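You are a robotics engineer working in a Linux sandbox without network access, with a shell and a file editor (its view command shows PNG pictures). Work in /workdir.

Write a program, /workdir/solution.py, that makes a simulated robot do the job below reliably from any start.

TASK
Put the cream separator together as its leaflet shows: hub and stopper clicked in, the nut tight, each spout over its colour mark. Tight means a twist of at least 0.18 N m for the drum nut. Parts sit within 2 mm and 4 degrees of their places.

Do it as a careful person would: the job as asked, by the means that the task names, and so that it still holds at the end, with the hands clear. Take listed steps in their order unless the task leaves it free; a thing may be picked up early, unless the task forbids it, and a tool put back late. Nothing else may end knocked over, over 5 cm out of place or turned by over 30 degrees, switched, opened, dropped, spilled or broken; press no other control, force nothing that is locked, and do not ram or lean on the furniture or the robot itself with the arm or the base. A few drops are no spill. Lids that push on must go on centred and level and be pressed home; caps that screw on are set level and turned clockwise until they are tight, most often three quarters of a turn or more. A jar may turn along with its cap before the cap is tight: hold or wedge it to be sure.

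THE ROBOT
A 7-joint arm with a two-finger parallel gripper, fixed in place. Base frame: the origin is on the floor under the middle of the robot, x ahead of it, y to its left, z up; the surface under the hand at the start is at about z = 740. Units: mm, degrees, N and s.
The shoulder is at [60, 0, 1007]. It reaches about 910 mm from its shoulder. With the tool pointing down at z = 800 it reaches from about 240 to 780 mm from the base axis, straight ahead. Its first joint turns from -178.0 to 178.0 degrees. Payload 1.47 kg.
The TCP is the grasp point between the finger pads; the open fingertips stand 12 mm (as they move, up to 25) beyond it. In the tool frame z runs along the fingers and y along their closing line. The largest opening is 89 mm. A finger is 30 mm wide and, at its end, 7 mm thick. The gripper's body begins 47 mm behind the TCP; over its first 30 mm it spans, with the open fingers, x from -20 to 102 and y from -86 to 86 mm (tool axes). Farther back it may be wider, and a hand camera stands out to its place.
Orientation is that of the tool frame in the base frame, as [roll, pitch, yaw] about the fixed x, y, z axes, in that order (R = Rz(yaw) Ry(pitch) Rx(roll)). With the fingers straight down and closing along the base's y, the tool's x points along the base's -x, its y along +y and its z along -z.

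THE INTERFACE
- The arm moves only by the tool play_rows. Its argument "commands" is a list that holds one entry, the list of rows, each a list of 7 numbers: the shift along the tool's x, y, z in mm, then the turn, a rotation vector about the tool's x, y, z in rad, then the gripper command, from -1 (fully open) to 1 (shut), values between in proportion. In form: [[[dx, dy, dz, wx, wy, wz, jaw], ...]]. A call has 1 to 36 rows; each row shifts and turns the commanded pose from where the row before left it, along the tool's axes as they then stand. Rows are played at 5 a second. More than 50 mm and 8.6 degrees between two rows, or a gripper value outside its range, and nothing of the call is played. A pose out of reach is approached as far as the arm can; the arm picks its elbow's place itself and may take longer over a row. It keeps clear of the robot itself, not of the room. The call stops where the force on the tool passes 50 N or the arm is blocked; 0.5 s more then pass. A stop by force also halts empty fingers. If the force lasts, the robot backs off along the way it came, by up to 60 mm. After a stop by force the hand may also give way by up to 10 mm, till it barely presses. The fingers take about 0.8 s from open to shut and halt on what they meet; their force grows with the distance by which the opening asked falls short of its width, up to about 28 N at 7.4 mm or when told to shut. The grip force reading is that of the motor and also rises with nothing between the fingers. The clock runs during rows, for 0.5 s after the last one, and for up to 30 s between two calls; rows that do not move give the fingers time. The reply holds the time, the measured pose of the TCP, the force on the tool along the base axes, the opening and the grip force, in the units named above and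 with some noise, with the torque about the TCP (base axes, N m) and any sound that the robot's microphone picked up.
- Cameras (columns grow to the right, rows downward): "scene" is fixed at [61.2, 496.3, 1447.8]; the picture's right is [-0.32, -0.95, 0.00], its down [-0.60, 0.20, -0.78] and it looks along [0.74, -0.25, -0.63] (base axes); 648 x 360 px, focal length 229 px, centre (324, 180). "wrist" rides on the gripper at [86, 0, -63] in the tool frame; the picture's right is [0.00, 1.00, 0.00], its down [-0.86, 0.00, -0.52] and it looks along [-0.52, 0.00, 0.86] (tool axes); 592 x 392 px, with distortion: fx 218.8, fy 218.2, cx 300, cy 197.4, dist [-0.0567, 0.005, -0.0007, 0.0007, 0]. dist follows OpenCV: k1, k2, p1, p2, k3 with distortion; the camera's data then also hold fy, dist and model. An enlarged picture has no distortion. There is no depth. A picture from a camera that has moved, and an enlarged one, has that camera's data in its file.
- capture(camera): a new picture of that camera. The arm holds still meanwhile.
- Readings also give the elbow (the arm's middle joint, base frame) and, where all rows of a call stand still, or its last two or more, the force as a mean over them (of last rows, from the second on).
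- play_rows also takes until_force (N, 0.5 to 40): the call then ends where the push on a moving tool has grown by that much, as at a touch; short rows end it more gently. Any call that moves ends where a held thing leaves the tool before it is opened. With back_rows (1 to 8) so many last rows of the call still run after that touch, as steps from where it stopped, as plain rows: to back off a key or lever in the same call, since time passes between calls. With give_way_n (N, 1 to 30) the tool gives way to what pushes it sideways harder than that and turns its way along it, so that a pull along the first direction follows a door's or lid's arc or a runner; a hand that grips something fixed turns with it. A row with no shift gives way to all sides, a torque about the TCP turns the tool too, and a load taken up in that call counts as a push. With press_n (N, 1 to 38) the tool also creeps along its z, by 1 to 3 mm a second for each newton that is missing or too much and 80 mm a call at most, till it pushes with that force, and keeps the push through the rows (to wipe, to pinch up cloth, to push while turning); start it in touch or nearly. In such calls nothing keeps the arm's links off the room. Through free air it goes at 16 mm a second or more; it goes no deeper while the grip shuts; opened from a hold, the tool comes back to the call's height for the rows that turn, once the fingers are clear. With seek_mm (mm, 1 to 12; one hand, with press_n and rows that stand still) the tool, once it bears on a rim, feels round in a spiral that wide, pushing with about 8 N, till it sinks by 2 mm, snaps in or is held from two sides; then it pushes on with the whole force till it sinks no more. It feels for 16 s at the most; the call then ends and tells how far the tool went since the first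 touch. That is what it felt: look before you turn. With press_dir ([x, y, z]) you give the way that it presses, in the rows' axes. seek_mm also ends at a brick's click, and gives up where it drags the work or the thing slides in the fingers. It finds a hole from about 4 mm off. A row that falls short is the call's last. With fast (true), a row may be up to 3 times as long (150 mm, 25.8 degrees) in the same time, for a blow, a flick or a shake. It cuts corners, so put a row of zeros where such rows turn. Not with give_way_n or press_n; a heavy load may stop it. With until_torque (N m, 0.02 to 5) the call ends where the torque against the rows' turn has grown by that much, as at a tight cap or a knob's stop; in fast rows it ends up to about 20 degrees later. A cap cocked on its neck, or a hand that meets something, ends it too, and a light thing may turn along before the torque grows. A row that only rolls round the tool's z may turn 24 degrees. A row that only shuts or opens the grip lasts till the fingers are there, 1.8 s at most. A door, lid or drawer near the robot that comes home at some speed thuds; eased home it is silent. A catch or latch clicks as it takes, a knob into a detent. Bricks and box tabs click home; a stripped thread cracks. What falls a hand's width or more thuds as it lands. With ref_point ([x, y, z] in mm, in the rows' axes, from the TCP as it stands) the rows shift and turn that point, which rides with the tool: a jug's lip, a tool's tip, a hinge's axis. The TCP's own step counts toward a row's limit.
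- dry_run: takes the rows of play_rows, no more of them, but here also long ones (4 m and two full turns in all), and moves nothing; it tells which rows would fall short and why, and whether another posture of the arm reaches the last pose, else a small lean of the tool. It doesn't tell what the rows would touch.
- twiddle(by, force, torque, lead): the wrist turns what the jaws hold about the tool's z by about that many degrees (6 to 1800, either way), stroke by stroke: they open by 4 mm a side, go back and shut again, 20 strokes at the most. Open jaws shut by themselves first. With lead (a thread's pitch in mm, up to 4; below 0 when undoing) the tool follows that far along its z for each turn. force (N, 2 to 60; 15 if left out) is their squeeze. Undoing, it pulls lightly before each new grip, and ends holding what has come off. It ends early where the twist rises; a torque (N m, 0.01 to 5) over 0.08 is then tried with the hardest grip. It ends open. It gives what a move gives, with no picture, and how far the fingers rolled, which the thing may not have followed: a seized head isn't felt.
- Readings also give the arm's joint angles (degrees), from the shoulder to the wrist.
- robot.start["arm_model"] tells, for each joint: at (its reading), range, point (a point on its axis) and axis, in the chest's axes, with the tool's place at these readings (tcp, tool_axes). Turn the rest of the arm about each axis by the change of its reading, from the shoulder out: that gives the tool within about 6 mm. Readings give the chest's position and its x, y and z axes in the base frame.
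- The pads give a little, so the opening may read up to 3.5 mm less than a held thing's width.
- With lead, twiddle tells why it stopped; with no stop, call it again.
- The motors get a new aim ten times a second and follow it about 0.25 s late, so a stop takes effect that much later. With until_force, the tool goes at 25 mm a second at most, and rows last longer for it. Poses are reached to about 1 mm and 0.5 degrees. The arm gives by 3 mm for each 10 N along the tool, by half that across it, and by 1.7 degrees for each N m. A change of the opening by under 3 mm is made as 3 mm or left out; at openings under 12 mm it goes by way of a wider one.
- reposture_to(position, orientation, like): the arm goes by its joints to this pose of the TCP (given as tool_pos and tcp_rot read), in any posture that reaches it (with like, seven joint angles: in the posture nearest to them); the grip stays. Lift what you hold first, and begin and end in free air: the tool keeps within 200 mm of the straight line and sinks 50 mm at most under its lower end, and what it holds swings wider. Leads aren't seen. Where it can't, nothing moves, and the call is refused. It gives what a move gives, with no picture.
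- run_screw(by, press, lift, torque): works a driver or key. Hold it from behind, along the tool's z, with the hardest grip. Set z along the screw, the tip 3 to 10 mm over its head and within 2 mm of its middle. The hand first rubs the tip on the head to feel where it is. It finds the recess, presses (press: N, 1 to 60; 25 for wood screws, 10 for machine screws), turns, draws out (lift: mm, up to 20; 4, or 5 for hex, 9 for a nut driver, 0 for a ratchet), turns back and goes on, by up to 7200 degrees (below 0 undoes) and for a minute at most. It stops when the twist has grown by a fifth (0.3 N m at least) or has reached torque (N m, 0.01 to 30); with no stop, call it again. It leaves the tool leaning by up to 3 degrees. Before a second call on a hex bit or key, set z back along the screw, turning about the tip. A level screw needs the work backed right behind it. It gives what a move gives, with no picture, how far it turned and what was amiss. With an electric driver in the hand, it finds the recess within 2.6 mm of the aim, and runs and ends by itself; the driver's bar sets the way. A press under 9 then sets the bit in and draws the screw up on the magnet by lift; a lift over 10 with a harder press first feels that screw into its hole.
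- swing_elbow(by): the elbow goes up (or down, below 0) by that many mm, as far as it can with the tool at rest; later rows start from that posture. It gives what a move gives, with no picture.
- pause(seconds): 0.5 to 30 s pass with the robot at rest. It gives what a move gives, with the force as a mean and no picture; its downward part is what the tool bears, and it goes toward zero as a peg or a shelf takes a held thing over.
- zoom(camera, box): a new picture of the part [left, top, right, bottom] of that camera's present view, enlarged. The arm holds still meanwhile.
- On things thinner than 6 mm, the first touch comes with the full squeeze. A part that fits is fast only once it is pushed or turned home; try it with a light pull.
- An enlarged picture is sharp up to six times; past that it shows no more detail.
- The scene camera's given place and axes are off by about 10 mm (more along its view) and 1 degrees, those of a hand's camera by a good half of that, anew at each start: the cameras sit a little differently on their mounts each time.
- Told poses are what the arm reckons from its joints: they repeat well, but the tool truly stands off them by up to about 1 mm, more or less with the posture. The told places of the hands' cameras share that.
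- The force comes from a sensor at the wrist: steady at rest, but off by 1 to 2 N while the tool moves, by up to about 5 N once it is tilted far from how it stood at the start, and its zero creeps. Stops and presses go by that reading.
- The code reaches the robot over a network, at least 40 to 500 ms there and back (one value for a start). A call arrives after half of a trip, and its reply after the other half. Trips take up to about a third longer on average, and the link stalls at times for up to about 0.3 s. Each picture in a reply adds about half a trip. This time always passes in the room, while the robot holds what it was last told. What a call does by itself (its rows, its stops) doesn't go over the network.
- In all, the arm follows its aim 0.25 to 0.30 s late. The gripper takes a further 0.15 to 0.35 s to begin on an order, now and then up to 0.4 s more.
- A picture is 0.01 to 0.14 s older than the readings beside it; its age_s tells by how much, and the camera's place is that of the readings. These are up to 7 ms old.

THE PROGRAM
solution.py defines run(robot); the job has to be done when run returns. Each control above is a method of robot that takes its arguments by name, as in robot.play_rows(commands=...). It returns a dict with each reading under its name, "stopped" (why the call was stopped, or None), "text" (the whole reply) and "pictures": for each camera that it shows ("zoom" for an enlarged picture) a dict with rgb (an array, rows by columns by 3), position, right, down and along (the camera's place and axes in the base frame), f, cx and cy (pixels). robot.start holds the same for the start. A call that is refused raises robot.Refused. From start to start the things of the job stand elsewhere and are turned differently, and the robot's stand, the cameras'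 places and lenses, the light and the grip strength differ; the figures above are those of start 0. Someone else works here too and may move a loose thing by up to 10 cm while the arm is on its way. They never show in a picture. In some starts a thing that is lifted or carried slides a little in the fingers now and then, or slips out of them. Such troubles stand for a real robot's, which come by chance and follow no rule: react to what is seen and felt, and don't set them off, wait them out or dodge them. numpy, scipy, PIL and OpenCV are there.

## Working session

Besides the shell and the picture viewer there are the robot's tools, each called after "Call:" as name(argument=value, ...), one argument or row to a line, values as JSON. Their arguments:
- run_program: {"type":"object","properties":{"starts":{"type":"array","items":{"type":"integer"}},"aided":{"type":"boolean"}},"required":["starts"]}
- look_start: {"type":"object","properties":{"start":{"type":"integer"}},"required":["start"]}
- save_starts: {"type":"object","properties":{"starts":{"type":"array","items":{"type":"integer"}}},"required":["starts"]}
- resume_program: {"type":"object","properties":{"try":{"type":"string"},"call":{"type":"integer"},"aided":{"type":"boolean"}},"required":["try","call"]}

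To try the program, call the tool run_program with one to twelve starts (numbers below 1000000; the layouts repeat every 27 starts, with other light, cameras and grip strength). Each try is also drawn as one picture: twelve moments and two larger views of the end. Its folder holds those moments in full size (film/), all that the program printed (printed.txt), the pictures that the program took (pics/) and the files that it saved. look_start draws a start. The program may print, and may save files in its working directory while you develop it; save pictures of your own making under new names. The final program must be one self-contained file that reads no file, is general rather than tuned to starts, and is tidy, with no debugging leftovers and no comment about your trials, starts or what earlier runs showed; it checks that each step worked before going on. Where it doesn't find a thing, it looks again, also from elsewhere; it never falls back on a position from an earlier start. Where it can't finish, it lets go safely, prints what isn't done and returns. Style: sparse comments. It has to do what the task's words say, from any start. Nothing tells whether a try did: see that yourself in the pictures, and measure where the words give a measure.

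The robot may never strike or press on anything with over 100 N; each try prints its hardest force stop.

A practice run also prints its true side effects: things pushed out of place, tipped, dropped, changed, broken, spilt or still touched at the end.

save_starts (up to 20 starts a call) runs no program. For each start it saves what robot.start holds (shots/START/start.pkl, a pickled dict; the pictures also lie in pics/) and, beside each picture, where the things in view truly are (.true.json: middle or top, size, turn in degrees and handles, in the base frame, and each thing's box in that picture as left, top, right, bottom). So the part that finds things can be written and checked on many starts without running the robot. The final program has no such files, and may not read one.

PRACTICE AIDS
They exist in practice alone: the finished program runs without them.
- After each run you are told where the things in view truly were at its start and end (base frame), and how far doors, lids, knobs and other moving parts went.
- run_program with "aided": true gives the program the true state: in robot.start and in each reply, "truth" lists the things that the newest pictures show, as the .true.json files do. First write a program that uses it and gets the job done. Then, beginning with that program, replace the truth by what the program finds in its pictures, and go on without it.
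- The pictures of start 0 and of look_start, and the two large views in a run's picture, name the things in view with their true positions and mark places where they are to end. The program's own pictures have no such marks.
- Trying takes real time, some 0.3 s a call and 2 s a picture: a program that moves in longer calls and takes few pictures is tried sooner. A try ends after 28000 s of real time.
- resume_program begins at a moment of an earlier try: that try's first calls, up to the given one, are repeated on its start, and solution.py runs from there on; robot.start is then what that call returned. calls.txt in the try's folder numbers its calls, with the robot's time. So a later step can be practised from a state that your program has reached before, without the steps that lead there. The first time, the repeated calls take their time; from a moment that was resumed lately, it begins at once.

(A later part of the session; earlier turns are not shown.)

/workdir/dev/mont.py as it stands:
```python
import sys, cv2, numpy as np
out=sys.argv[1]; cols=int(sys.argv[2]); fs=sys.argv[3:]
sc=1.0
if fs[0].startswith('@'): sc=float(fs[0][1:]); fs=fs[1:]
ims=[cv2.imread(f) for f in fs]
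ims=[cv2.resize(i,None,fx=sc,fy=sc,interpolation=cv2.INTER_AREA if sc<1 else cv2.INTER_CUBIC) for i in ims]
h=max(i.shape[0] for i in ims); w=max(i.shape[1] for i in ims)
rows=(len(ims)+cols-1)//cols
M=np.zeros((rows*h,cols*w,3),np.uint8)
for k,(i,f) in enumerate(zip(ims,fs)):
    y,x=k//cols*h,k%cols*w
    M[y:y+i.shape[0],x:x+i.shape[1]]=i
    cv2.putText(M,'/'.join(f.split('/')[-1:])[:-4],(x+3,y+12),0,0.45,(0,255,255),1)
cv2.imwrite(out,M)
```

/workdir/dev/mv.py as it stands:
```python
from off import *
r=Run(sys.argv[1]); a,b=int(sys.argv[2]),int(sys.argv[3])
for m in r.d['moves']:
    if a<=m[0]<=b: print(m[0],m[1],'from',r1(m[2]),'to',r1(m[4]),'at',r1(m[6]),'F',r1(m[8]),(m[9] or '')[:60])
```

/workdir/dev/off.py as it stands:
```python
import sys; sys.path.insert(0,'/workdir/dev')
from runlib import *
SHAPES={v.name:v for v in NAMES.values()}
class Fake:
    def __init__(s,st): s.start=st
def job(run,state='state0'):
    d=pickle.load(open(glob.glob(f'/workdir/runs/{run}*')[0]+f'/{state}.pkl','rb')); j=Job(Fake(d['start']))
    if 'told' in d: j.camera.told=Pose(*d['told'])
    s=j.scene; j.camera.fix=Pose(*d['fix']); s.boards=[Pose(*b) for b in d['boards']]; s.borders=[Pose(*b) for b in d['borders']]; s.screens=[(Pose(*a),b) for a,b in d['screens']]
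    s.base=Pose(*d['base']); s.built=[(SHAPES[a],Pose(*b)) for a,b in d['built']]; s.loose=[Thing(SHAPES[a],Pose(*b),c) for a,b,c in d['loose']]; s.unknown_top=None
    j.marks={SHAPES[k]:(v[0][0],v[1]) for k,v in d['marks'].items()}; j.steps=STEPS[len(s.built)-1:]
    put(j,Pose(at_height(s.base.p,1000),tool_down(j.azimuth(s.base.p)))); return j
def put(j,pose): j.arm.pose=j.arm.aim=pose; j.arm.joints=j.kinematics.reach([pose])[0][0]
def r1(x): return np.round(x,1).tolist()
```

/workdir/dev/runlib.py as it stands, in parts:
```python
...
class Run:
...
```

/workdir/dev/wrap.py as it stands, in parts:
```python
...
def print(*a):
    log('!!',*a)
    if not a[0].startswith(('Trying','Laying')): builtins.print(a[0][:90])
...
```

```bash
cd /workdir && for r in runs/064_* runs/065_*; do echo "$(basename $r) snaps $(grep -c 'snap' $r/log.txt) pops $(grep -c 'pop' $r/log.txt) thud $(grep -c 'thud' $r/log.txt) twist $(grep 'twist' $r/log.txt | grep -v twiddle | awk '{print $NF}' | tr '\n' ' ') | $(grep 'gauge' $r/log.txt | tail -1 | sed 's/.*err//' | cut -c1-150)"; done; dev/lg 065_start44 620 712 | cut -c1-200 | grep -v "tower True"
```

```text
064_start17 snaps 2 pops 0 thud 0 twist True  |  [0.1, 0.7, -0.5] t skim mi -0.4+0.1 cream s -0.4+0.1 float c +0.0-0.7 milk bo +0.3-0.8 stopper +0.2-0.5
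064_start26 snaps 2 pops 0 thud 0 twist True  |  [-1.0, 0.9, -1.1]  skim mi +0.6-0.6 cream s -1.2+0.9 float c +0.4+0.4 milk bo +0.2-0.1 stopper -0.2+0.1
064_start32 snaps 2 pops 0 thud 0 twist True  |  [0.1, 0.9, -0.0] t skim mi +1.0+0.2 cream s +1.1+0.1 float c +1.2-0.3 milk bo +1.0-1.1 stopper +0.6-0.7
064_start34 snaps 0 pops 0 thud 0 twist  | 
064_start37 snaps 2 pops 0 thud 0 twist True  |  [2.4, -0.9, -0.7]  skim mi +0.1-0.1 cream s +0.7-0.9 float c -0.2-0.7 milk bo -0.4-0.6 stopper -0.3+0.1
064_start43 snaps 2 pops 0 thud 0 twist True  |  [1.1, 0.1, -1.1] t skim mi -0.4+0.5 cream s +0.4-0.2 float c -0.2-1.2 milk bo +0.1-0.0 stopper +0.0+0.1
064_start49 snaps 2 pops 0 thud 0 twist True  |  [-0.4, 0.5, -0.7]  skim mi +0.1+0.6 cream s +0.7-0.5 float c +1.1+0.5 milk bo +1.0+1.1 stopper +0.9+1.3
064_start50 snaps 2 pops 0 thud 0 twist True  |  [0.1, -0.8, -0.4]  skim mi -0.2-0.2 cream s +0.5+0.4 float c +0.3-0.2 milk bo +0.3-0.7 stopper +0.0-0.6
065_start27 snaps 2 pops 0 thud 0 twist True  |  [1.0, 0.8, -0.6] t skim mi -0.6-0.2 cream s +0.9-0.3 float c +0.5-1.2 milk bo +0.9-1.2 stopper +0.7-0.7
065_start33 snaps 2 pops 0 thud 0 twist True  |  [0.8, 1.0, -0.8] t skim mi -1.1-0.7 cream s +0.1-0.3 float c +0.4-1.1 milk bo -0.1-0.5 stopper -0.2-0.7
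065_start34 snaps 2 pops 0 thud 0 twist True True True True  |  [1.0, -0.3, -0.4]  skim mi +0.4-0.5 cream s +0.4+1.2 float c +0.5+0.5 milk bo +0.5+0.1 stopper +0.5+0.1
065_start35 snaps 2 pops 0 thud 0 twist True  |  [-1.3, 2.4, -0.9]  skim mi -0.1+0.1 cream s +1.0+0.6 float c +1.1+0.0 milk bo +0.4-0.6 stopper +0.5-0.6
065_start38 snaps 2 pops 0 thud 0 twist True  |  [0.6, -0.5, -0.4]  skim mi -0.1+0.1 cream s +0.2+1.5 float c +0.0+1.5 milk bo +0.1+0.8 stopper -0.1+0.8
065_start40 snaps 2 pops 0 thud 0 twist True  |  [1.0, 2.1, 0.3] ti skim mi +0.7-1.4 cream s -0.7-0.9 float c +0.3-0.4 milk bo +0.9-0.6 stopper +0.4-0.5
065_start44 snaps 2 pops 0 thud 0 twist True  |  [-1.0, 0.5, -0.6]  skim mi -0.4-0.0 cream s -1.1-1.0 float c -0.4-1.0 milk bo -0.4-0.9 stopper -0.9-0.2
065_start45 snaps 2 pops 0 thud 0 twist True  |  [-0.1, 1.8, -1.1]  skim mi +0.3-0.2 cream s -0.1-0.3 float c -0.1-0.5 milk bo +0.4-0.3 stopper -0.2-0.5
[621] again True stopper [575.1,124.1,759.9] 0.67 ->0.83 no truth
[621] search ['stopper'] [('stopper',[575.1,124.1,759.9],'0.67','no truth')]
[621] plan stopper cost 2.7 w 22 lean 54 tool tilt 31 [562.5,97.4,782.0]
[624] confirm stopper moved 0.3 0.73 no truth
[628] gripped w 21.7 reach 9 short -0.1
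[632] held 0.74 shift [1.9,0.2,1.9] turn 4.9 no truth
[634] held 0.74 shift [-0.1,-0.0,0.4] turn 0.2 no truth
[649] lowered False [[0.3,-0.3,11.7],[0.2,1.7,11.8],[-0.5,-1.8,11.9],[1.9,-0.9,11.9],[-2.2,0.9,12.0]] F [-1.1,0.6,0.4] w 21.7
[652] held 0.72 shift [-0.2,0.1,0.1] turn 0.1 no truth
[657] lowered True [[-0.2,-0.1,11.8],[0.2,3.1,1.6]] F [-1.0,0.9,1.8] w 21.7
[660] tower False 0.25 [483.2,377.4,739.3] err [-0.8,0.4,-0.6] tilt 0.0/0
[660] inspect True 0.75 [-1.9,-1.7,0.0] no truth views 1
[667] touch 268.5 +1.5
[687] . play_rows 687 ['heard: snap'] [483.9,376.8,1032.5] F [-3.1,-1.4,18.6] w 0.0 
[694] gauge [(-70,30),(48,20)] err [-1.7,0.2,-0.6] skim mi -0.4+0.6 cream s -0.4+0.8 float c -0.5+0.0 milk bo -0.5-0.6 stopper -0.7-0.8
[701] nudge -132 [0.0,0.0,198.5]
[706] gauge [(-71,30),(48,20)] err [-1.9,0.1,-0.6] skim mi -0.4+0.6 cream s -0.4+0.8 float c -0.5+0.0 milk bo +0.0-0.1 stopper -0.2+0.4
[706] == MOUNTED stopper 198.5 call 706
[706] mark 179.4 rel -45.6
[706] mark 269.6 rel 44.6
[710] gauge [(-132,39),(-221,40)] err [-1.0,0.5,-0.6] skim mi -0.4-0.0 cream s -1.1-1.0 float c -0.4-1.0 milk bo -0.4-0.9 stopper -0.9-0.2
[710] chute skim milk spout +0.5 err [-0.9,-0.1,-0.7] tilt 0.0/0 yaw 0.9
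[710] chute cream spout -0.0 err [-1.1,1.0,-0.7] tilt 0.0/0 yaw -0.4
[710] !! The cream separator is put together.
[712] end,real 2409 s
```

View /workdir/runs/065_start44/film.png

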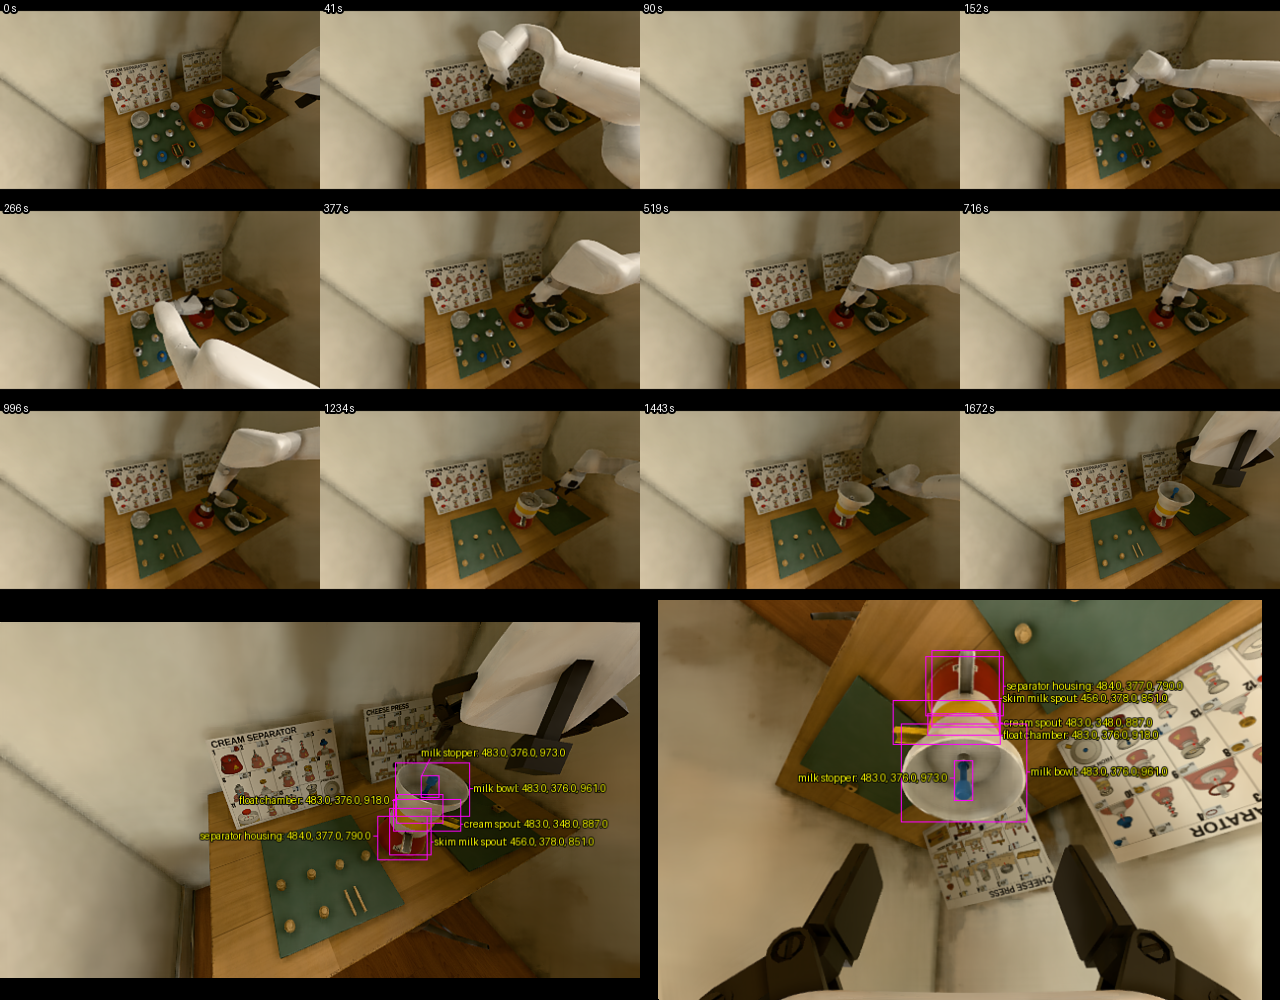

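```bash
cd /workdir && grep -n "MOUNTED" runs/065_start34/log.txt | sed -n 8,11p; dev/lg 065_start34 400 760 | cut -c1-170 | grep -E "gauge|nudge|twist|touch|inspect|MOUNTED"; for r in runs/064_* runs/065_*; do echo "$(basename $r) $(grep 'gauge.* hood' $r/log.txt | awk '{for(i=1;i<=NF;i++) if($i=="hood") printf "%s ", $(i+1)}')"; done
```

```text
128:[ 818|328] == MOUNTED long necked disc 119 call 328
144:[ 903|364] == MOUNTED hood 96 call 364
225:[1937|755] == MOUNTED nut 150 call 755
251:[2085|800] == MOUNTED skim milk spout 90 call 800
[401] twist True
[408] gauge [(-43,39),(46,39)] err [1.4,-0.9,-0.4] hood -1.3-1.5
[422] gauge [(-43,39),(46,39)] err [1.4,-1.1,-0.4] hood -1.3-1.5
[441] nudge -131 [0.0,0.0,96.0]
[446] gauge [(-43,39),(46,39)] err [1.5,-1.0,-0.4] hood -1.3-1.5
[455] nudge -131 [0.7,0.8,96.0]
[460] gauge [(-43,39),(46,39)] err [1.4,-1.2,-0.4] hood -1.3-1.5
[467] nudge -131 [1.3,1.5,96.0]
[472] gauge [(-43,39),(46,39)] err [1.6,-1.1,-0.4] hood -1.3-1.5
[479] nudge -131 [2.0,2.2,96.0]
[484] gauge [(-43,39),(46,39)] err [1.4,-1.0,-0.4] hood -1.3-1.5
[503] nudge -130 [2.6,3.0,96.0]
[508] gauge [(-42,39),(46,39)] err [1.4,-1.0,-0.4] hood -1.3-1.5
[515] . twiddle 515 the twist at the wrist rose to the torque asked for ['fingers rolled: 1.0','strokes: 2'] [313.4,418.9,917.2] F [1.0,0.6,
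[519] twist True
[526] gauge [(-43,39),(46,39)] err [1.2,-0.8,-0.4] hood -1.2-1.6
[540] gauge [(-43,39),(46,39)] err [1.3,-1.0,-0.4] hood -1.3-1.5
[548] nudge -131 [0.0,0.0,96.0]
[553] gauge [(-43,39),(46,39)] err [1.3,-1.1,-0.4] hood -1.3-1.5
[568] nudge -131 [0.6,0.7,96.0]
[573] gauge [(-43,39),(46,39)] err [1.5,-1.2,-0.4] hood -1.3-1.4
[580] nudge -133 [1.3,1.5,96.0]
[585] gauge [(-43,39),(46,39)] err [1.4,-1.0,-0.4] hood -1.3-1.5
[593] nudge -130 [2.0,2.2,96.0]
[598] gauge [(-43,39),(46,39)] err [1.5,-0.9,-0.4] hood -1.3-1.5
[608] nudge -130 [2.6,3.0,96.0]
[613] gauge [(-43,39),(46,39)] err [1.3,-1.1,-0.4] hood -1.2-1.4
[620] . twiddle 620 the twist at the wrist rose to the torque asked for ['fingers rolled: 1.0','strokes: 2'] [313.6,418.1,917.2] F [1.2,1.0,
[624] twist True
[631] gauge [(-43,39),(46,39)] err [1.3,-1.1,-0.4] hood -1.3-1.5
[645] gauge [(-43,39),(46,39)] err [1.4,-1.1,-0.4] hood -1.3-1.5
[653] nudge -131 [0.0,0.0,96.0]
[658] gauge [(-43,39),(46,39)] err [1.4,-0.9,-0.4] hood -1.2-1.5
[676] nudge -130 [0.6,0.7,96.0]
[681] gauge [(-43,39),(46,39)] err [1.3,-1.1,-0.4] hood -1.3-1.5
[689] nudge -130 [1.3,1.5,96.0]
[694] gauge [(-43,39),(46,39)] err [1.2,-0.8,-0.4] hood -1.3-1.5
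[701] nudge -131 [1.9,2.2,96.0]
[706] gauge [(-43,39),(46,39)] err [1.4,-1.2,-0.4] hood -1.3-1.5
[725] nudge -131 [2.5,3.0,96.0]
[730] gauge [(-43,39),(46,39)] err [1.3,-0.9,-0.4] hood -1.2-1.5
[737] . twiddle 737 the twist at the wrist rose to the torque asked for ['fingers rolled: 1.0','strokes: 2'] [313.7,418.1,916.9] F [1.1,1.1,
[741] twist True
[748] gauge [(-43,39),(46,39)] err [1.3,-0.8,-0.4] hood -1.3-1.5
[754] touch 162.0 +0.9
[755] == MOUNTED nut 150 call 755
064_start17 +0.3+0.0 +0.3+0.1 +0.6+0.2 +0.4+0.1 +0.3+0.1 
064_start26 -0.2-0.1 -0.2-0.1 -0.4+0.0 -0.4-0.3 -0.4-0.6 
064_start32 -0.3-1.2 -0.1-0.5 -0.0-0.5 -0.1-0.2 -0.4-0.5 -0.4-0.4 -0.4-0.5 
064_start34 
064_start37 +0.0+0.6 -0.0+0.5 +0.0+0.6 -0.6+0.7 -0.4+0.6 -0.5+0.7 
064_start43 +1.4-0.8 -0.2-0.3 -0.7+1.1 -0.5+1.4 -0.6+1.1 -0.6+1.1 
064_start49 +0.5-0.4 +0.5-0.2 +0.5-0.2 +0.6-0.2 +0.6-0.3 +0.4-0.5 
064_start50 +0.4-1.3 +0.3-0.1 +0.3+0.0 +0.1+0.3 +0.2-0.3 +0.4-0.4 +0.3-0.6 
065_start27 -0.6-0.2 -0.7-0.3 -0.7-0.4 -1.1-0.3 -1.1-0.3 -1.1-0.3 -1.0-0.4 -1.1-0.3 -1.0-0.4 -1.1-0.3 
065_start33 +0.2+1.4 -0.1-0.3 -0.0-0.5 -0.1-0.0 -0.3-0.2 -0.4-0.2 -0.3-0.1 -0.4-0.1 -0.5-0.3 -0.3-0.1 -0.3-0.1 
065_start34 +0.3-1.3 +0.0-0.7 -1.3-1.5 -1.3-1.5 -1.3-1.5 -1.3-1.5 -1.3-1.5 -1.3-1.5 -1.3-1.5 -1.2-1.6 -1.3-1.5 -1.3-1.5 -1.3-1.4 -1.3-1.5 -1.3-1.5 -1.2-1.4 -1.3-1.5 -1.3-1.5 -1.2-1.5 -1.3-1.5 -1.3-1.5 -1.3-1.5 -1.2-1.5 -1.3-1.5 -1.1-1.4 -1.2-1.4 -1.2-1.5 
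065_start35 -0.1+0.4 +0.1+0.6 -0.3+0.9 +0.1+0.5 -0.1+0.4 -0.1+0.2 -0.1+0.2 
065_start38 +0.9+0.4 -0.4-0.1 -0.4+0.1 -0.2+0.4 -0.5-0.2 -0.2-0.3 -0.3-0.1 -0.2-0.3 -0.2-0.2 -0.3-0.2 -0.5-0.1 -0.5-0.1 
065_start40 +0.0-0.5 +0.4-0.5 +0.3-0.1 +0.2-0.5 +0.1-0.6 +0.1-0.6 +0.0-0.6 -0.1-0.4 +0.1-0.6 -0.0-0.6 +0.2-0.5 +0.3-0.6 
065_start44 +0.7+0.9 -0.1-0.1 -0.0+0.0 +0.1+0.6 +0.1+0.1 +0.0-0.0 
065_start45 +1.0+1.3 -0.2+0.1 -0.1-0.1 +0.1+0.1 -0.3+0.1 +0.0-0.3 +0.1-0.4 +0.1-0.5 +0.1-0.4 
```

```bash
cd /workdir && dev/lg 065_start34 328 425 | cut -c1-220; sed -n 380,420p runs/065_start34/calls.txt | cut -c1-260; ls runs/065_start34 | head -100 | tr '\n' ' '
```

```text
[328] == MOUNTED long necked disc 119 call 328
[328] plan hood cost 0.9 w 62 lean 0 tool tilt 0 [239.3,681.7,776.5]
[332] confirm hood moved 0.5 0.66 err [-0.3,-0.3,-0.9] tilt 0.2/0
[336] gripped w 61.6 reach 15 short -0.6
[339] held 0.72 shift [-0.4,-0.1,-0.0] turn 0.1 err [0.1,-0.2,-1.2] tilt 0.3/0
[339] tower True 0.46 [314.1,418.1,739.5] err [1.1,-0.9,-0.4] tilt 0.0/0
[341] held 0.74 shift [-0.0,-0.0,-0.0] turn 0.1 err [0.2,-0.2,-1.0] tilt 0.2/0
[341] tower True 0.55 [313.9,418.0,739.5] err [0.9,-1.0,-0.4] tilt 0.0/0
[344] lowered True [[-0.1,-0.4,0.0]] F [0.4,0.5,0.5] w 61.6
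[347] tower True 0.68 [313.8,418.0,739.5] err [0.8,-1.0,-0.4] tilt 0.0/0
[347] inspect True 0.86 [0.1,-0.9,-0.0] err [-0.1,-0.9,-0.5] tilt 0.0/0 views 1
[352] tower True 0.50 [314.3,417.8,739.5] err [1.3,-1.2,-0.4] tilt 0.0/0
[352] gauge [(-43,39),(46,39)] err [1.4,-0.9,-0.4] hood +0.3-1.3
[359] nudge -75 [0.0,0.0,96.0]
[364] tower True 0.51 [314.1,418.3,739.5] err [1.1,-0.7,-0.4] tilt 0.0/0
[364] gauge [(-43,39),(46,39)] err [1.4,-0.9,-0.4] hood +0.0-0.7
[364] == MOUNTED hood 96 call 364
[364] plan nut cost 4.8 w 34 lean 24 tool tilt 6 [138.7,385.4,774.1]
[367] confirm nut moved 0.2 0.64 err [0.3,-0.4,-0.0] tilt 20.8/20
[371] gripped w 33.8 reach 7 short 0.2
[374] held 0.74 shift [-1.3,-0.0,1.3] turn 0.5 err [-0.2,-2.6,-0.8] tilt 0.7/1
[374] tower True 0.62 [314.2,417.9,739.5] err [1.2,-1.1,-0.4] tilt 0.0/0
[376] held 0.74 shift [0.1,-0.0,-0.1] turn 0.3 err [0.1,-1.9,-1.1] tilt 0.3/1
[376] tower True 0.65 [314.1,417.8,739.5] err [1.1,-1.2,-0.4] tilt 0.0/0
[384] lowered True [[-0.1,0.2,12.6],[0.9,0.6,13.4],[-1.1,-0.9,8.4]] F [0.9,0.2,0.5] w 33.8
[387] tower True 0.63 [314.2,417.9,739.5] err [1.2,-1.1,-0.4] tilt 0.0/0
[387] inspect True 0.86 [-1.1,-1.4,7.8] err [0.1,-2.5,-1.7] tilt 0.3/0 views 1
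[395] . twiddle 395 ['fingers rolled: 990.0','strokes: 7'] [313.2,419.0,920.7] F [1.1,0.7,-0.2] w 50.9 
[396] . twiddle 396 ['fingers rolled: 900.0','strokes: 6'] [313.4,418.6,917.0] F [1.2,0.5,-0.4] w 50.9 
[397] . twiddle 397 the twist at the wrist rose to the torque asked for ['fingers rolled: 134.0','strokes: 3'] [313.7,418.9,916.4] F [0.9,0.
[401] twist True
[408] tower True 0.47 [313.9,417.9,739.5] err [0.9,-1.1,-0.4] tilt 0.0/0
[408] gauge [(-43,39),(46,39)] err [1.4,-0.9,-0.4] hood -1.3-1.5
[422] tower True 0.52 [314.3,417.8,739.5] err [1.3,-1.2,-0.4] tilt 0.0/0
[422] gauge [(-43,39),(46,39)] err [1.4,-1.1,-0.4] hood -1.3-1.5
380 934.9 s play_rows
381 936.6 s play_rows
382 937.7 s play_rows
383 938.7 s play_rows
384 940.8 s play_rows
385 942.2 s play_rows
386 944.6 s play_rows
387 945.0 s zoom
388 947.0 s play_rows
389 949.6 s play_rows
390 952.2 s play_rows
391 953.2 s play_rows
392 955.3 s play_rows
393 957.2 s play_rows
394 960.5 s play_rows
395 1025.8 s twiddle
396 1089.2 s twiddle
397 1115.1 s twiddle
398 1117.1 s play_rows
399 1118.1 s play_rows
400 1119.2 s play_rows
401 1120.5 s play_rows
402 1121.5 s play_rows
403 1123.2 s play_rows
404 1124.9 s play_rows
405 1127.6 s play_rows
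406 1127.9 s zoom
407 1133.8 s play_rows
408 1134.1 s zoom
409 1137.2 s play_rows
410 1142.1 s play_rows
411 1144.3 s play_rows
412 1145.3 s play_rows
413 1148.1 s play_rows
414 1150.2 s play_rows
415 1153.4 s play_rows
416 1154.8 s play_rows
417 1156.5 s play_rows
418 1158.1 s play_rows
419 1163.8 s play_rows
420 1164.1 s zoom
calls.txt film film.png log.txt o074_tower.jpg o076_again_cone_disc.jpg o080_see_hub.jpg o087_tower.jpg o091_tower.jpg o1001_tower.jpg o1013_tower.jpg o1018_tower.jpg o101_see_hub.jpg o104_see_hub.jpg o111_tower.jpg o115_tower.jpg o117_tower.jpg o119_tower.jpg o124_inspect_hub.jpg o124_tower.jpg o149_see_gasket.jpg o156_tower.jpg o158_tower.jpg o167_tower.jpg o170_see_cone_disc.jpg o177_tower.jpg o179_tower.jpg o193_see_cone_disc.jpg o201_tower.jpg o203_tower.jpg o217_see_cone_disc.jpg o225_tower.jpg o227_tower.jpg o241_see_cone_disc.jpg o248_tower.jpg o250_tower.jpg o265_see_cone_disc.jpg o280_again_cone_disc.jpg o284_see_cone_disc.jpg o291_tower.jpg o293_tower.jpg o308_see_long_necked_disc.jpg o315_tower.jpg o317_tower.jpg o332_see_hood.jpg o339_tower.jpg o341_tower.jpg o347_inspect_hood.jpg o347_tower.jpg o352_tower.jpg o364_tower.jpg o367_see_nut.jpg o374_tower.jpg o376_tower.jpg o387_inspect_nut.jpg o387_tower.jpg o408_tower.jpg o422_tower.jpg o446_tower.jpg o460_tower.jpg o472_tower.jpg o484_tower.jpg o508_tower.jpg o526_tower.jpg o540_tower.jpg o553_tower.jpg o573_tower.jpg o585_tower.jpg o598_tower.jpg o613_tower.jpg o631_tower.jpg o645_tower.jpg o658_tower.jpg o681_tower.jpg o694_tower.jpg o706_tower.jpg o730_tower.jpg o748_tower.jpg o761_tower.jpg o765_miss_skim_milk_spout.jpg o772_again_skim_milk_spout.jpg o776_see_skim_milk_spout.jpg o783_tower.jpg o785_tower.jpg o787_tower.jpg o792_tower.jpg o796_inspect_skim_milk_spout.jpg o796_tower.jpg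 o800_tower.jpg o804_see_cream_spout.jpg o811_tower.jpg o813_tower.jpg o815_tower.jpg o820_tower.jpg o823_inspect_cream_spout.jpg o823_tower.jpg o827_tower.jpg o831_see_float_chamber.jpg o838_tower.jpg o840_tower.jpg 
```

```bash
cd /workdir && grep -H "twiddle" runs/06[0-5]*/log.txt | sed 's/runs.//; s/.log.txt//' | cut -c1-200 | awk '{$2="";print}' | sed 's/the twist at the wrist rose to the torque asked for/TORQUE/' | cut -c1-130 | tail -70; grep -c "twist True" runs/0[45]*/log.txt runs/06*/log.txt | grep -v ":[01]$"
```

```text
063_start16:[  . twiddle 396 ['fingers rolled: 990.0', 'strokes: 7'] [502.0, -30.8, 919.1] F [-0.1, -0.2, 0.0] w 51.2
063_start16:[1012|397]  twiddle 397 ['fingers rolled: 910.0', 'strokes: 6'] [501.3, -30.1, 915.4] F [-0.5, 0.2, 0.0] w 51.2
063_start16:[1037|398]  twiddle 398 TORQUE ['fingers rolled: 139.0', 'strokes: 3'] [502.1, -31.0, 914.8] F [0.2, -0.2, 0.1] w 51.2
063_start17:[1007|371]  twiddle 371 ['fingers rolled: 1000.0', 'strokes: 7'] [484.4, 377.6, 919.5] F [0.2, 0.2, 0.2] w 50.7
063_start17:[1071|372]  twiddle 372 ['fingers rolled: 900.0', 'strokes: 6'] [483.5, 376.9, 917.6] F [0.0, 0.5, -0.1] w 50.7
063_start17:[1097|373]  twiddle 373 TORQUE ['fingers rolled: 132.0', 'strokes: 3'] [483.7, 377.1, 917.4] F [0.0, 0.4, 0.0] w 50.1
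063_start19:[  . twiddle 351 ['fingers rolled: 1050.0', 'strokes: 7'] [444.6, 18.8, 922.2] F [-0.3, -0.3, 0.0] w 50.8
063_start19:[  . twiddle 352 ['fingers rolled: 900.0', 'strokes: 6'] [444.5, 18.9, 920.1] F [-0.2, -0.4, -0.1] w 50.8
063_start19:[  . twiddle 353 TORQUE ['fingers rolled: 91.0', 'strokes: 3'] [445.1, 18.8, 919.9] F [-0.3, -0.4, -0.2] w 50.8
063_start19:[1093|397]  twiddle 397 TORQUE ['fingers rolled: 118.0', 'strokes: 3'] [444.9, 18.6, 917.0] F [-0.2, -0.4, -0.4] w 50.
063_start21:[  . twiddle 357 ['fingers rolled: 870.0', 'strokes: 6'] [405.7, 53.5, 921.3] F [-0.3, 0.1, -0.2] w 50.8
063_start21:[  . twiddle 358 ['fingers rolled: 720.0', 'strokes: 5'] [405.8, 53.6, 919.7] F [-0.3, 0.1, -0.1] w 50.8
063_start21:[  . twiddle 359 TORQUE ['fingers rolled: 473.0', 'strokes: 5'] [405.4, 53.4, 919.3] F [-0.2, -0.1, -0.4] w 50.0
063_start22:[1101|456]  twiddle 456 ['fingers rolled: 1050.0', 'strokes: 7'] [425.9, 27.6, 921.1] F [-0.5, 0.1, -0.3] w 50.9
063_start22:[1166|457]  twiddle 457 ['fingers rolled: 900.0', 'strokes: 6'] [425.9, 27.3, 919.2] F [-0.4, 0.3, -0.5] w 50.9
063_start22:[1190|458]  twiddle 458 TORQUE ['fingers rolled: 84.0', 'strokes: 3'] [425.9, 27.5, 919.2] F [-0.4, 0.1, -0.4] w 50.9
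063_start24:[  . twiddle 384 ['fingers rolled: 1010.0', 'strokes: 7'] [524.1, 120.8, 922.3] F [-0.1, 0.2, 0.2] w 51.3
063_start24:[  . twiddle 385 ['fingers rolled: 900.0', 'strokes: 6'] [523.4, 120.8, 918.4] F [-0.1, -0.1, 0.2] w 50.7
063_start24:[  . twiddle 386 TORQUE ['fingers rolled: 132.0', 'strokes: 3'] [524.4, 121.0, 917.7] F [0.1, 0.1, 0.1] w 51.3
063_start25:[1172|475]  twiddle 475 ['fingers rolled: 1060.0', 'strokes: 7'] [408.1, -71.2, 919.3] F [0.7, -0.3, -0.3] w 50.8
063_start25:[1237|476]  twiddle 476 ['fingers rolled: 900.0', 'strokes: 6'] [408.8, -71.6, 915.2] F [0.6, -0.8, -0.6] w 50.8
063_start25:[1261|477]  twiddle 477 TORQUE ['fingers rolled: 82.0', 'strokes: 3'] [408.6, -70.9, 914.6] F [0.8, -0.6, -0.5] w 50.8
064_start17:[1008|364]  twiddle 364 ['fingers rolled: 1000.0', 'strokes: 7'] [483.9, 377.1, 919.3] F [-0.1, 0.2, 0.1] w 50.7
064_start17:[1074|365]  twiddle 365 ['fingers rolled: 900.0', 'strokes: 6'] [484.0, 377.2, 915.6] F [0.1, 0.8, 0.0] w 50.7
064_start17:[1100|366]  twiddle 366 TORQUE ['fingers rolled: 132.0', 'strokes: 3'] [483.7, 376.9, 915.2] F [-0.1, 0.7, -0.1] w 50.
064_start26:[  . twiddle 340 ['fingers rolled: 1010.0', 'strokes: 7'] [371.2, 322.0, 919.1] F [0.0, 0.0, 0.0] w 51.2
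064_start26:[  . twiddle 341 ['fingers rolled: 900.0', 'strokes: 6'] [371.1, 322.1, 915.2] F [-0.3, -0.2, 0.1] w 51.2
064_start26:[  . twiddle 342 TORQUE ['fingers rolled: 132.0', 'strokes: 3'] [371.1, 322.2, 914.7] F [-0.3, -0.1, 0.2] w 51.2
064_start32:[  . twiddle 413 ['fingers rolled: 1000.0', 'strokes: 7'] [305.7, 335.4, 919.7] F [0.1, -0.8, 0.4] w 50.8
064_start32:[1062|414]  twiddle 414 ['fingers rolled: 920.0', 'strokes: 6'] [305.7, 335.9, 916.9] F [-0.1, -0.6, -0.1] w 50.8
064_start32:[1087|415]  twiddle 415 TORQUE ['fingers rolled: 131.0', 'strokes: 3'] [305.6, 335.4, 917.2] F [0.5, -0.4, 0.1] w 49.9
064_start37:[  . twiddle 338 ['fingers rolled: 1010.0', 'strokes: 7'] [490.3, 15.1, 918.4] F [-0.6, 0.1, 0.0] w 50.9
064_start37:[  . twiddle 339 ['fingers rolled: 900.0', 'strokes: 6'] [489.5, 14.2, 915.1] F [-0.4, 0.2, -0.1] w 50.9
064_start37:[  . twiddle 340 TORQUE ['fingers rolled: 133.0', 'strokes: 3'] [490.3, 14.5, 914.5] F [-0.2, 0.3, 0.2] w 49.9
064_start43:[  . twiddle 364 ['fingers rolled: 1000.0', 'strokes: 7'] [440.4, -34.5, 921.6] F [-0.8, -0.2, -0.3] w 51.2
064_start43:[  . twiddle 365 ['fingers rolled: 900.0', 'strokes: 6'] [439.8, -35.3, 917.5] F [-0.5, -0.1, 0.1] w 50.8
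064_start43:[  . twiddle 366 TORQUE ['fingers rolled: 133.0', 'strokes: 3'] [440.1, -34.7, 916.7] F [-0.2, 0.0, 0.0] w 51.2
064_start49:[  . twiddle 337 ['fingers rolled: 1050.0', 'strokes: 7'] [426.1, 27.8, 920.5] F [-0.5, 0.3, 0.1] w 50.8
064_start49:[  . twiddle 338 ['fingers rolled: 900.0', 'strokes: 6'] [425.9, 28.0, 916.1] F [0.3, 0.3, 0.1] w 50.8
064_start49:[1002|339]  twiddle 339 TORQUE ['fingers rolled: 84.0', 'strokes: 3'] [426.4, 28.4, 915.6] F [-0.1, 0.3, 0.1] w 50.8
064_start50:[1246|489]  twiddle 489 ['fingers rolled: 1010.0', 'strokes: 7'] [406.6, 426.9, 920.2] F [0.0, 0.6, -0.3] w 51.3
064_start50:[1309|490]  twiddle 490 ['fingers rolled: 900.0', 'strokes: 6'] [406.6, 427.1, 917.0] F [0.0, 0.6, -0.3] w 51.3
064_start50:[1335|491]  twiddle 491 TORQUE ['fingers rolled: 134.0', 'strokes: 3'] [406.5, 426.9, 916.7] F [0.1, 0.7, -0.3] w 51.3
065_start27:[  . twiddle 344 ['fingers rolled: 1000.0', 'strokes: 7'] [500.2, 22.3, 920.1] F [1.1, -0.5, 0.0] w 50.7
065_start27:[  . twiddle 345 ['fingers rolled: 900.0', 'strokes: 6'] [499.6, 22.0, 916.5] F [1.0, -0.4, -0.2] w 50.7
065_start27:[1008|346]  twiddle 346 TORQUE ['fingers rolled: 133.0', 'strokes: 3'] [500.0, 22.1, 916.0] F [0.7, -0.5, -0.3] w 49.9
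065_start33:[  . twiddle 373 ['fingers rolled: 1000.0', 'strokes: 7'] [590.7, 64.8, 919.7] F [-0.4, -0.2, 0.2] w 50.8
065_start33:[  . twiddle 374 ['fingers rolled: 910.0', 'strokes: 6'] [590.8, 64.5, 915.6] F [-0.2, -0.4, -0.3] w 50.8
065_start33:[  . twiddle 375 TORQUE ['fingers rolled: 144.0', 'strokes: 3'] [589.9, 65.1, 914.6] F [-0.4, -0.4, -0.3] w 50.8
065_start34:[1026|395]  twiddle 395 ['fingers rolled: 990.0', 'strokes: 7'] [313.2, 419.0, 920.7] F [1.1, 0.7, -0.2] w 50.9
065_start34:[1089|396]  twiddle 396 ['fingers rolled: 900.0', 'strokes: 6'] [313.4, 418.6, 917.0] F [1.2, 0.5, -0.4] w 50.9
065_start34:[1115|397]  twiddle 397 TORQUE ['fingers rolled: 134.0', 'strokes: 3'] [313.7, 418.9, 916.4] F [0.9, 0.0, -0.2] w 50.2
065_start34:[1384|515]  twiddle 515 TORQUE ['fingers rolled: 1.0', 'strokes: 2'] [313.4, 418.9, 917.2] F [1.0, 0.6, -0.2] w 51.3
065_start34:[1642|620]  twiddle 620 TORQUE ['fingers rolled: 1.0', 'strokes: 2'] [313.6, 418.1, 917.2] F [1.2, 1.0, -0.1] w 51.3
065_start34:[1904|737]  twiddle 737 TORQUE ['fingers rolled: 1.0', 'strokes: 2'] [313.7, 418.1, 916.9] F [1.1, 1.1, -0.2] w 51.3
065_start35:[1185|432]  twiddle 432 ['fingers rolled: 1000.0', 'strokes: 7'] [442.0, 322.7, 919.4] F [0.4, -0.1, 0.3] w 50.7
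065_start35:[1248|433]  twiddle 433 ['fingers rolled: 900.0', 'strokes: 6'] [441.7, 321.5, 915.8] F [0.5, -0.2, -0.2] w 50.7
065_start35:[1274|434]  twiddle 434 TORQUE ['fingers rolled: 132.0', 'strokes: 3'] [442.4, 322.6, 915.6] F [0.4, -0.3, -0.1] w 50.
065_start38:[  . twiddle 390 ['fingers rolled: 1010.0', 'strokes: 7'] [457.3, 61.1, 920.9] F [0.1, -0.1, -0.1] w 50.8
065_start38:[  . twiddle 391 ['fingers rolled: 890.0', 'strokes: 6'] [457.4, 60.8, 917.1] F [0.3, -0.2, -0.3] w 50.8
065_start38:[1001|392]  twiddle 392 TORQUE ['fingers rolled: 134.0', 'strokes: 3'] [457.3, 61.1, 916.9] F [0.1, 0.1, -0.3] w 50.8
065_start40:[  . twiddle 374 ['fingers rolled: 1010.0', 'strokes: 7'] [422.0, 375.5, 922.4] F [-0.2, 0.4, 0.3] w 50.7
065_start40:[  . twiddle 375 ['fingers rolled: 900.0', 'strokes: 6'] [422.3, 375.0, 919.9] F [-0.3, 0.3, 0.4] w 50.7
065_start40:[  . twiddle 376 TORQUE ['fingers rolled: 132.0', 'strokes: 3'] [421.4, 376.0, 919.4] F [-0.1, -0.1, 0.3] w 49.9
065_start44:[  . twiddle 381 ['fingers rolled: 1010.0', 'strokes: 7'] [483.6, 377.1, 919.7] F [-1.1, 0.5, 1.1] w 50.8
065_start44:[  . twiddle 382 ['fingers rolled: 890.0', 'strokes: 6'] [483.2, 377.1, 917.0] F [-1.1, 0.5, 1.0] w 50.8
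065_start44:[  . twiddle 383 TORQUE ['fingers rolled: 132.0', 'strokes: 3'] [483.4, 377.1, 917.0] F [-1.1, 0.4, 1.0] w 49.9
065_start45:[1186|456]  twiddle 456 ['fingers rolled: 1000.0', 'strokes: 7'] [538.0, 76.4, 918.5] F [0.3, 0.6, 0.1] w 50.9
065_start45:[1250|457]  twiddle 457 ['fingers rolled: 900.0', 'strokes: 6'] [538.2, 76.4, 915.2] F [0.4, 0.4, 0.1] w 50.9
065_start45:[1275|458]  twiddle 458 TORQUE ['fingers rolled: 134.0', 'strokes: 3'] [538.5, 76.2, 914.4] F [0.1, 0.3, -0.2] w 49.9
runs/063_start19/log.txt:2
runs/065_start34/log.txt:4
```

```bash
cd /workdir && cat > /tmp/t.py <<'E'
import sys
from runlib import *
r=Run(sys.argv[1]); last=None
for n in sorted(r.pics):
    tr=r.pics[n][2] or []
    row=[(t['name'][:10],t['centre'],t['tilt'],t['yaw']) for t in tr if t['name'] in('separator housing','drum hood','drum nut','drum hub')]
    if int(sys.argv[2])<=n<=int(sys.argv[3]) and row!=last: print(n,row); last=row
E
./py /tmp/t.py 065_start34 340 800; head -5 runs/065_start34/log.txt | cut -c1-200; python3 - <<'E'
import pickle,numpy as np
E
./py dev/mv.py 065_start34 408 422 | cut -c1-200
```

```text
341 [('separator ', [313.0, 419.0, 790.0], 0, -44.0), ('drum hood', [314.0, 418.0, 943.0], 0, -68.0), ('drum hub', [313.0, 419.0, 864.0], 0, -12.0), ('drum nut', [138.0, 393.0, 751.0], 20, 54.0)]
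347 [('separator ', [313.0, 419.0, 790.0], 0, -44.0), ('drum hood', [314.0, 418.0, 863.0], 0, -68.0), ('drum hub', [313.0, 419.0, 864.0], 0, -12.0), ('drum nut', [138.0, 393.0, 751.0], 20, 54.0)]
362 [('separator ', [313.0, 419.0, 790.0], 0, -44.0), ('drum hood', [313.0, 418.0, 863.0], 0, -68.0), ('drum hub', [313.0, 419.0, 864.0], 0, -12.0), ('drum nut', [138.0, 393.0, 751.0], 20, 54.0)]
374 [('separator ', [313.0, 419.0, 790.0], 0, -44.0), ('drum hood', [313.0, 418.0, 863.0], 0, -68.0), ('drum hub', [313.0, 419.0, 864.0], 0, -12.0), ('drum nut', [314.0, 420.0, 946.0], 1, 37.0)]
376 [('separator ', [313.0, 419.0, 790.0], 0, -44.0), ('drum hood', [313.0, 418.0, 863.0], 0, -68.0), ('drum hub', [313.0, 419.0, 864.0], 0, -12.0), ('drum nut', [315.0, 420.0, 922.0], 1, 37.0)]
387 [('separator ', [313.0, 419.0, 790.0], 0, -44.0), ('drum hood', [313.0, 418.0, 863.0], 0, -68.0), ('drum hub', [313.0, 419.0, 864.0], 0, -12.0), ('drum nut', [313.0, 419.0, 905.0], 0, 37.0)]
406 [('separator ', [313.0, 419.0, 790.0], 0, -44.0), ('drum hood', [312.0, 417.0, 863.0], 0, -64.0), ('drum hub', [313.0, 419.0, 864.0], 0, -12.0), ('drum nut', [313.0, 419.0, 896.0], 0, 25.0)]
643 [('separator ', [313.0, 419.0, 790.0], 0, -44.0), ('drum hood', [312.0, 417.0, 863.0], 0, -64.0), ('drum hub', [313.0, 419.0, 864.0], 0, -12.0), ('drum nut', [313.0, 419.0, 896.0], 0, 26.0)]
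728 [('separator ', [313.0, 419.0, 790.0], 0, -44.0), ('drum hood', [312.0, 418.0, 863.0], 0, -64.0), ('drum hub', [313.0, 419.0, 864.0], 0, -12.0), ('drum nut', [313.0, 419.0, 896.0], 0, 26.0)]
[  94| 36] camera [-4.4, 4.1, -14.1] [0.5, 0.3, -0.3] base [313.9, 418.1, 739.5] err [0.9, -0.9, -0.4] tilt 0.0/0
[  96| 37] register [85.9, -0.1, -62.8] [0.4, -0.7, -0.0] [ 0.01 -0.02  0.01]
[ 192| 74]   tower True 0.29 [314.1, 418.4, 739.5] err [1.1, -0.6, -0.4] tilt 0.0/0
[ 226| 76]   again True cone disc [58.4, 486.7, 757.3] 0.43 ->0.75 err [0.4, -0.3, -0.7] tilt 22.6/23
[ 226| 76] survey; boards [([145.5, 636.4], -47.7), ([529.3, 231.5], -44.6)] screens [[-6.7, 231.8], [3.0, 289.8], [324.6, -8.1]]
410 move from [300.2, 484.0, 998.3] to [309.3, 426.8, 954.0] at [309.2, 426.8, 954.1] F [1.0, 0.6, -0.1] 
411 feel from [309.2, 426.8, 954.1] to [314.4, 418.1, 949.9] at [315.0, 418.3, 949.6] F [1.2, 0.6, -0.3] 
412 move from [315.0, 418.3, 949.6] to [314.4, 418.1, 934.9] at [313.9, 418.5, 935.3] F [1.5, 0.8, -0.1] 
413 feel from [313.9, 418.5, 935.3] to [314.4, 418.1, 916.9] at [314.0, 418.5, 916.9] F [1.2, 0.4, -0.2] 
417 move from [314.0, 418.2, 917.4] to [314.3, 418.3, 946.9] at [314.3, 418.3, 946.7] F [0.7, 0.7, -0.7] 
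419 move from [314.3, 418.5, 947.1] to [381.0, 432.5, 998.1] at [380.5, 432.5, 998.4] F [0.8, 0.5, -0.5] 
421 move from [380.5, 432.5, 998.4] to [300.1, 484.7, 998.1] at [299.7, 484.7, 997.8] F [1.1, 0.5, -0.3] 
```

```bash
cd /workdir && python3 dev/mont.py /tmp/m.png 2 @0.7 runs/065_start34/o364_tower.jpg runs/065_start34/o408_tower.jpg runs/065_start34/o387_inspect_nut.jpg runs/065_start34/o748_tower.jpg
```

```text
(no output)
```

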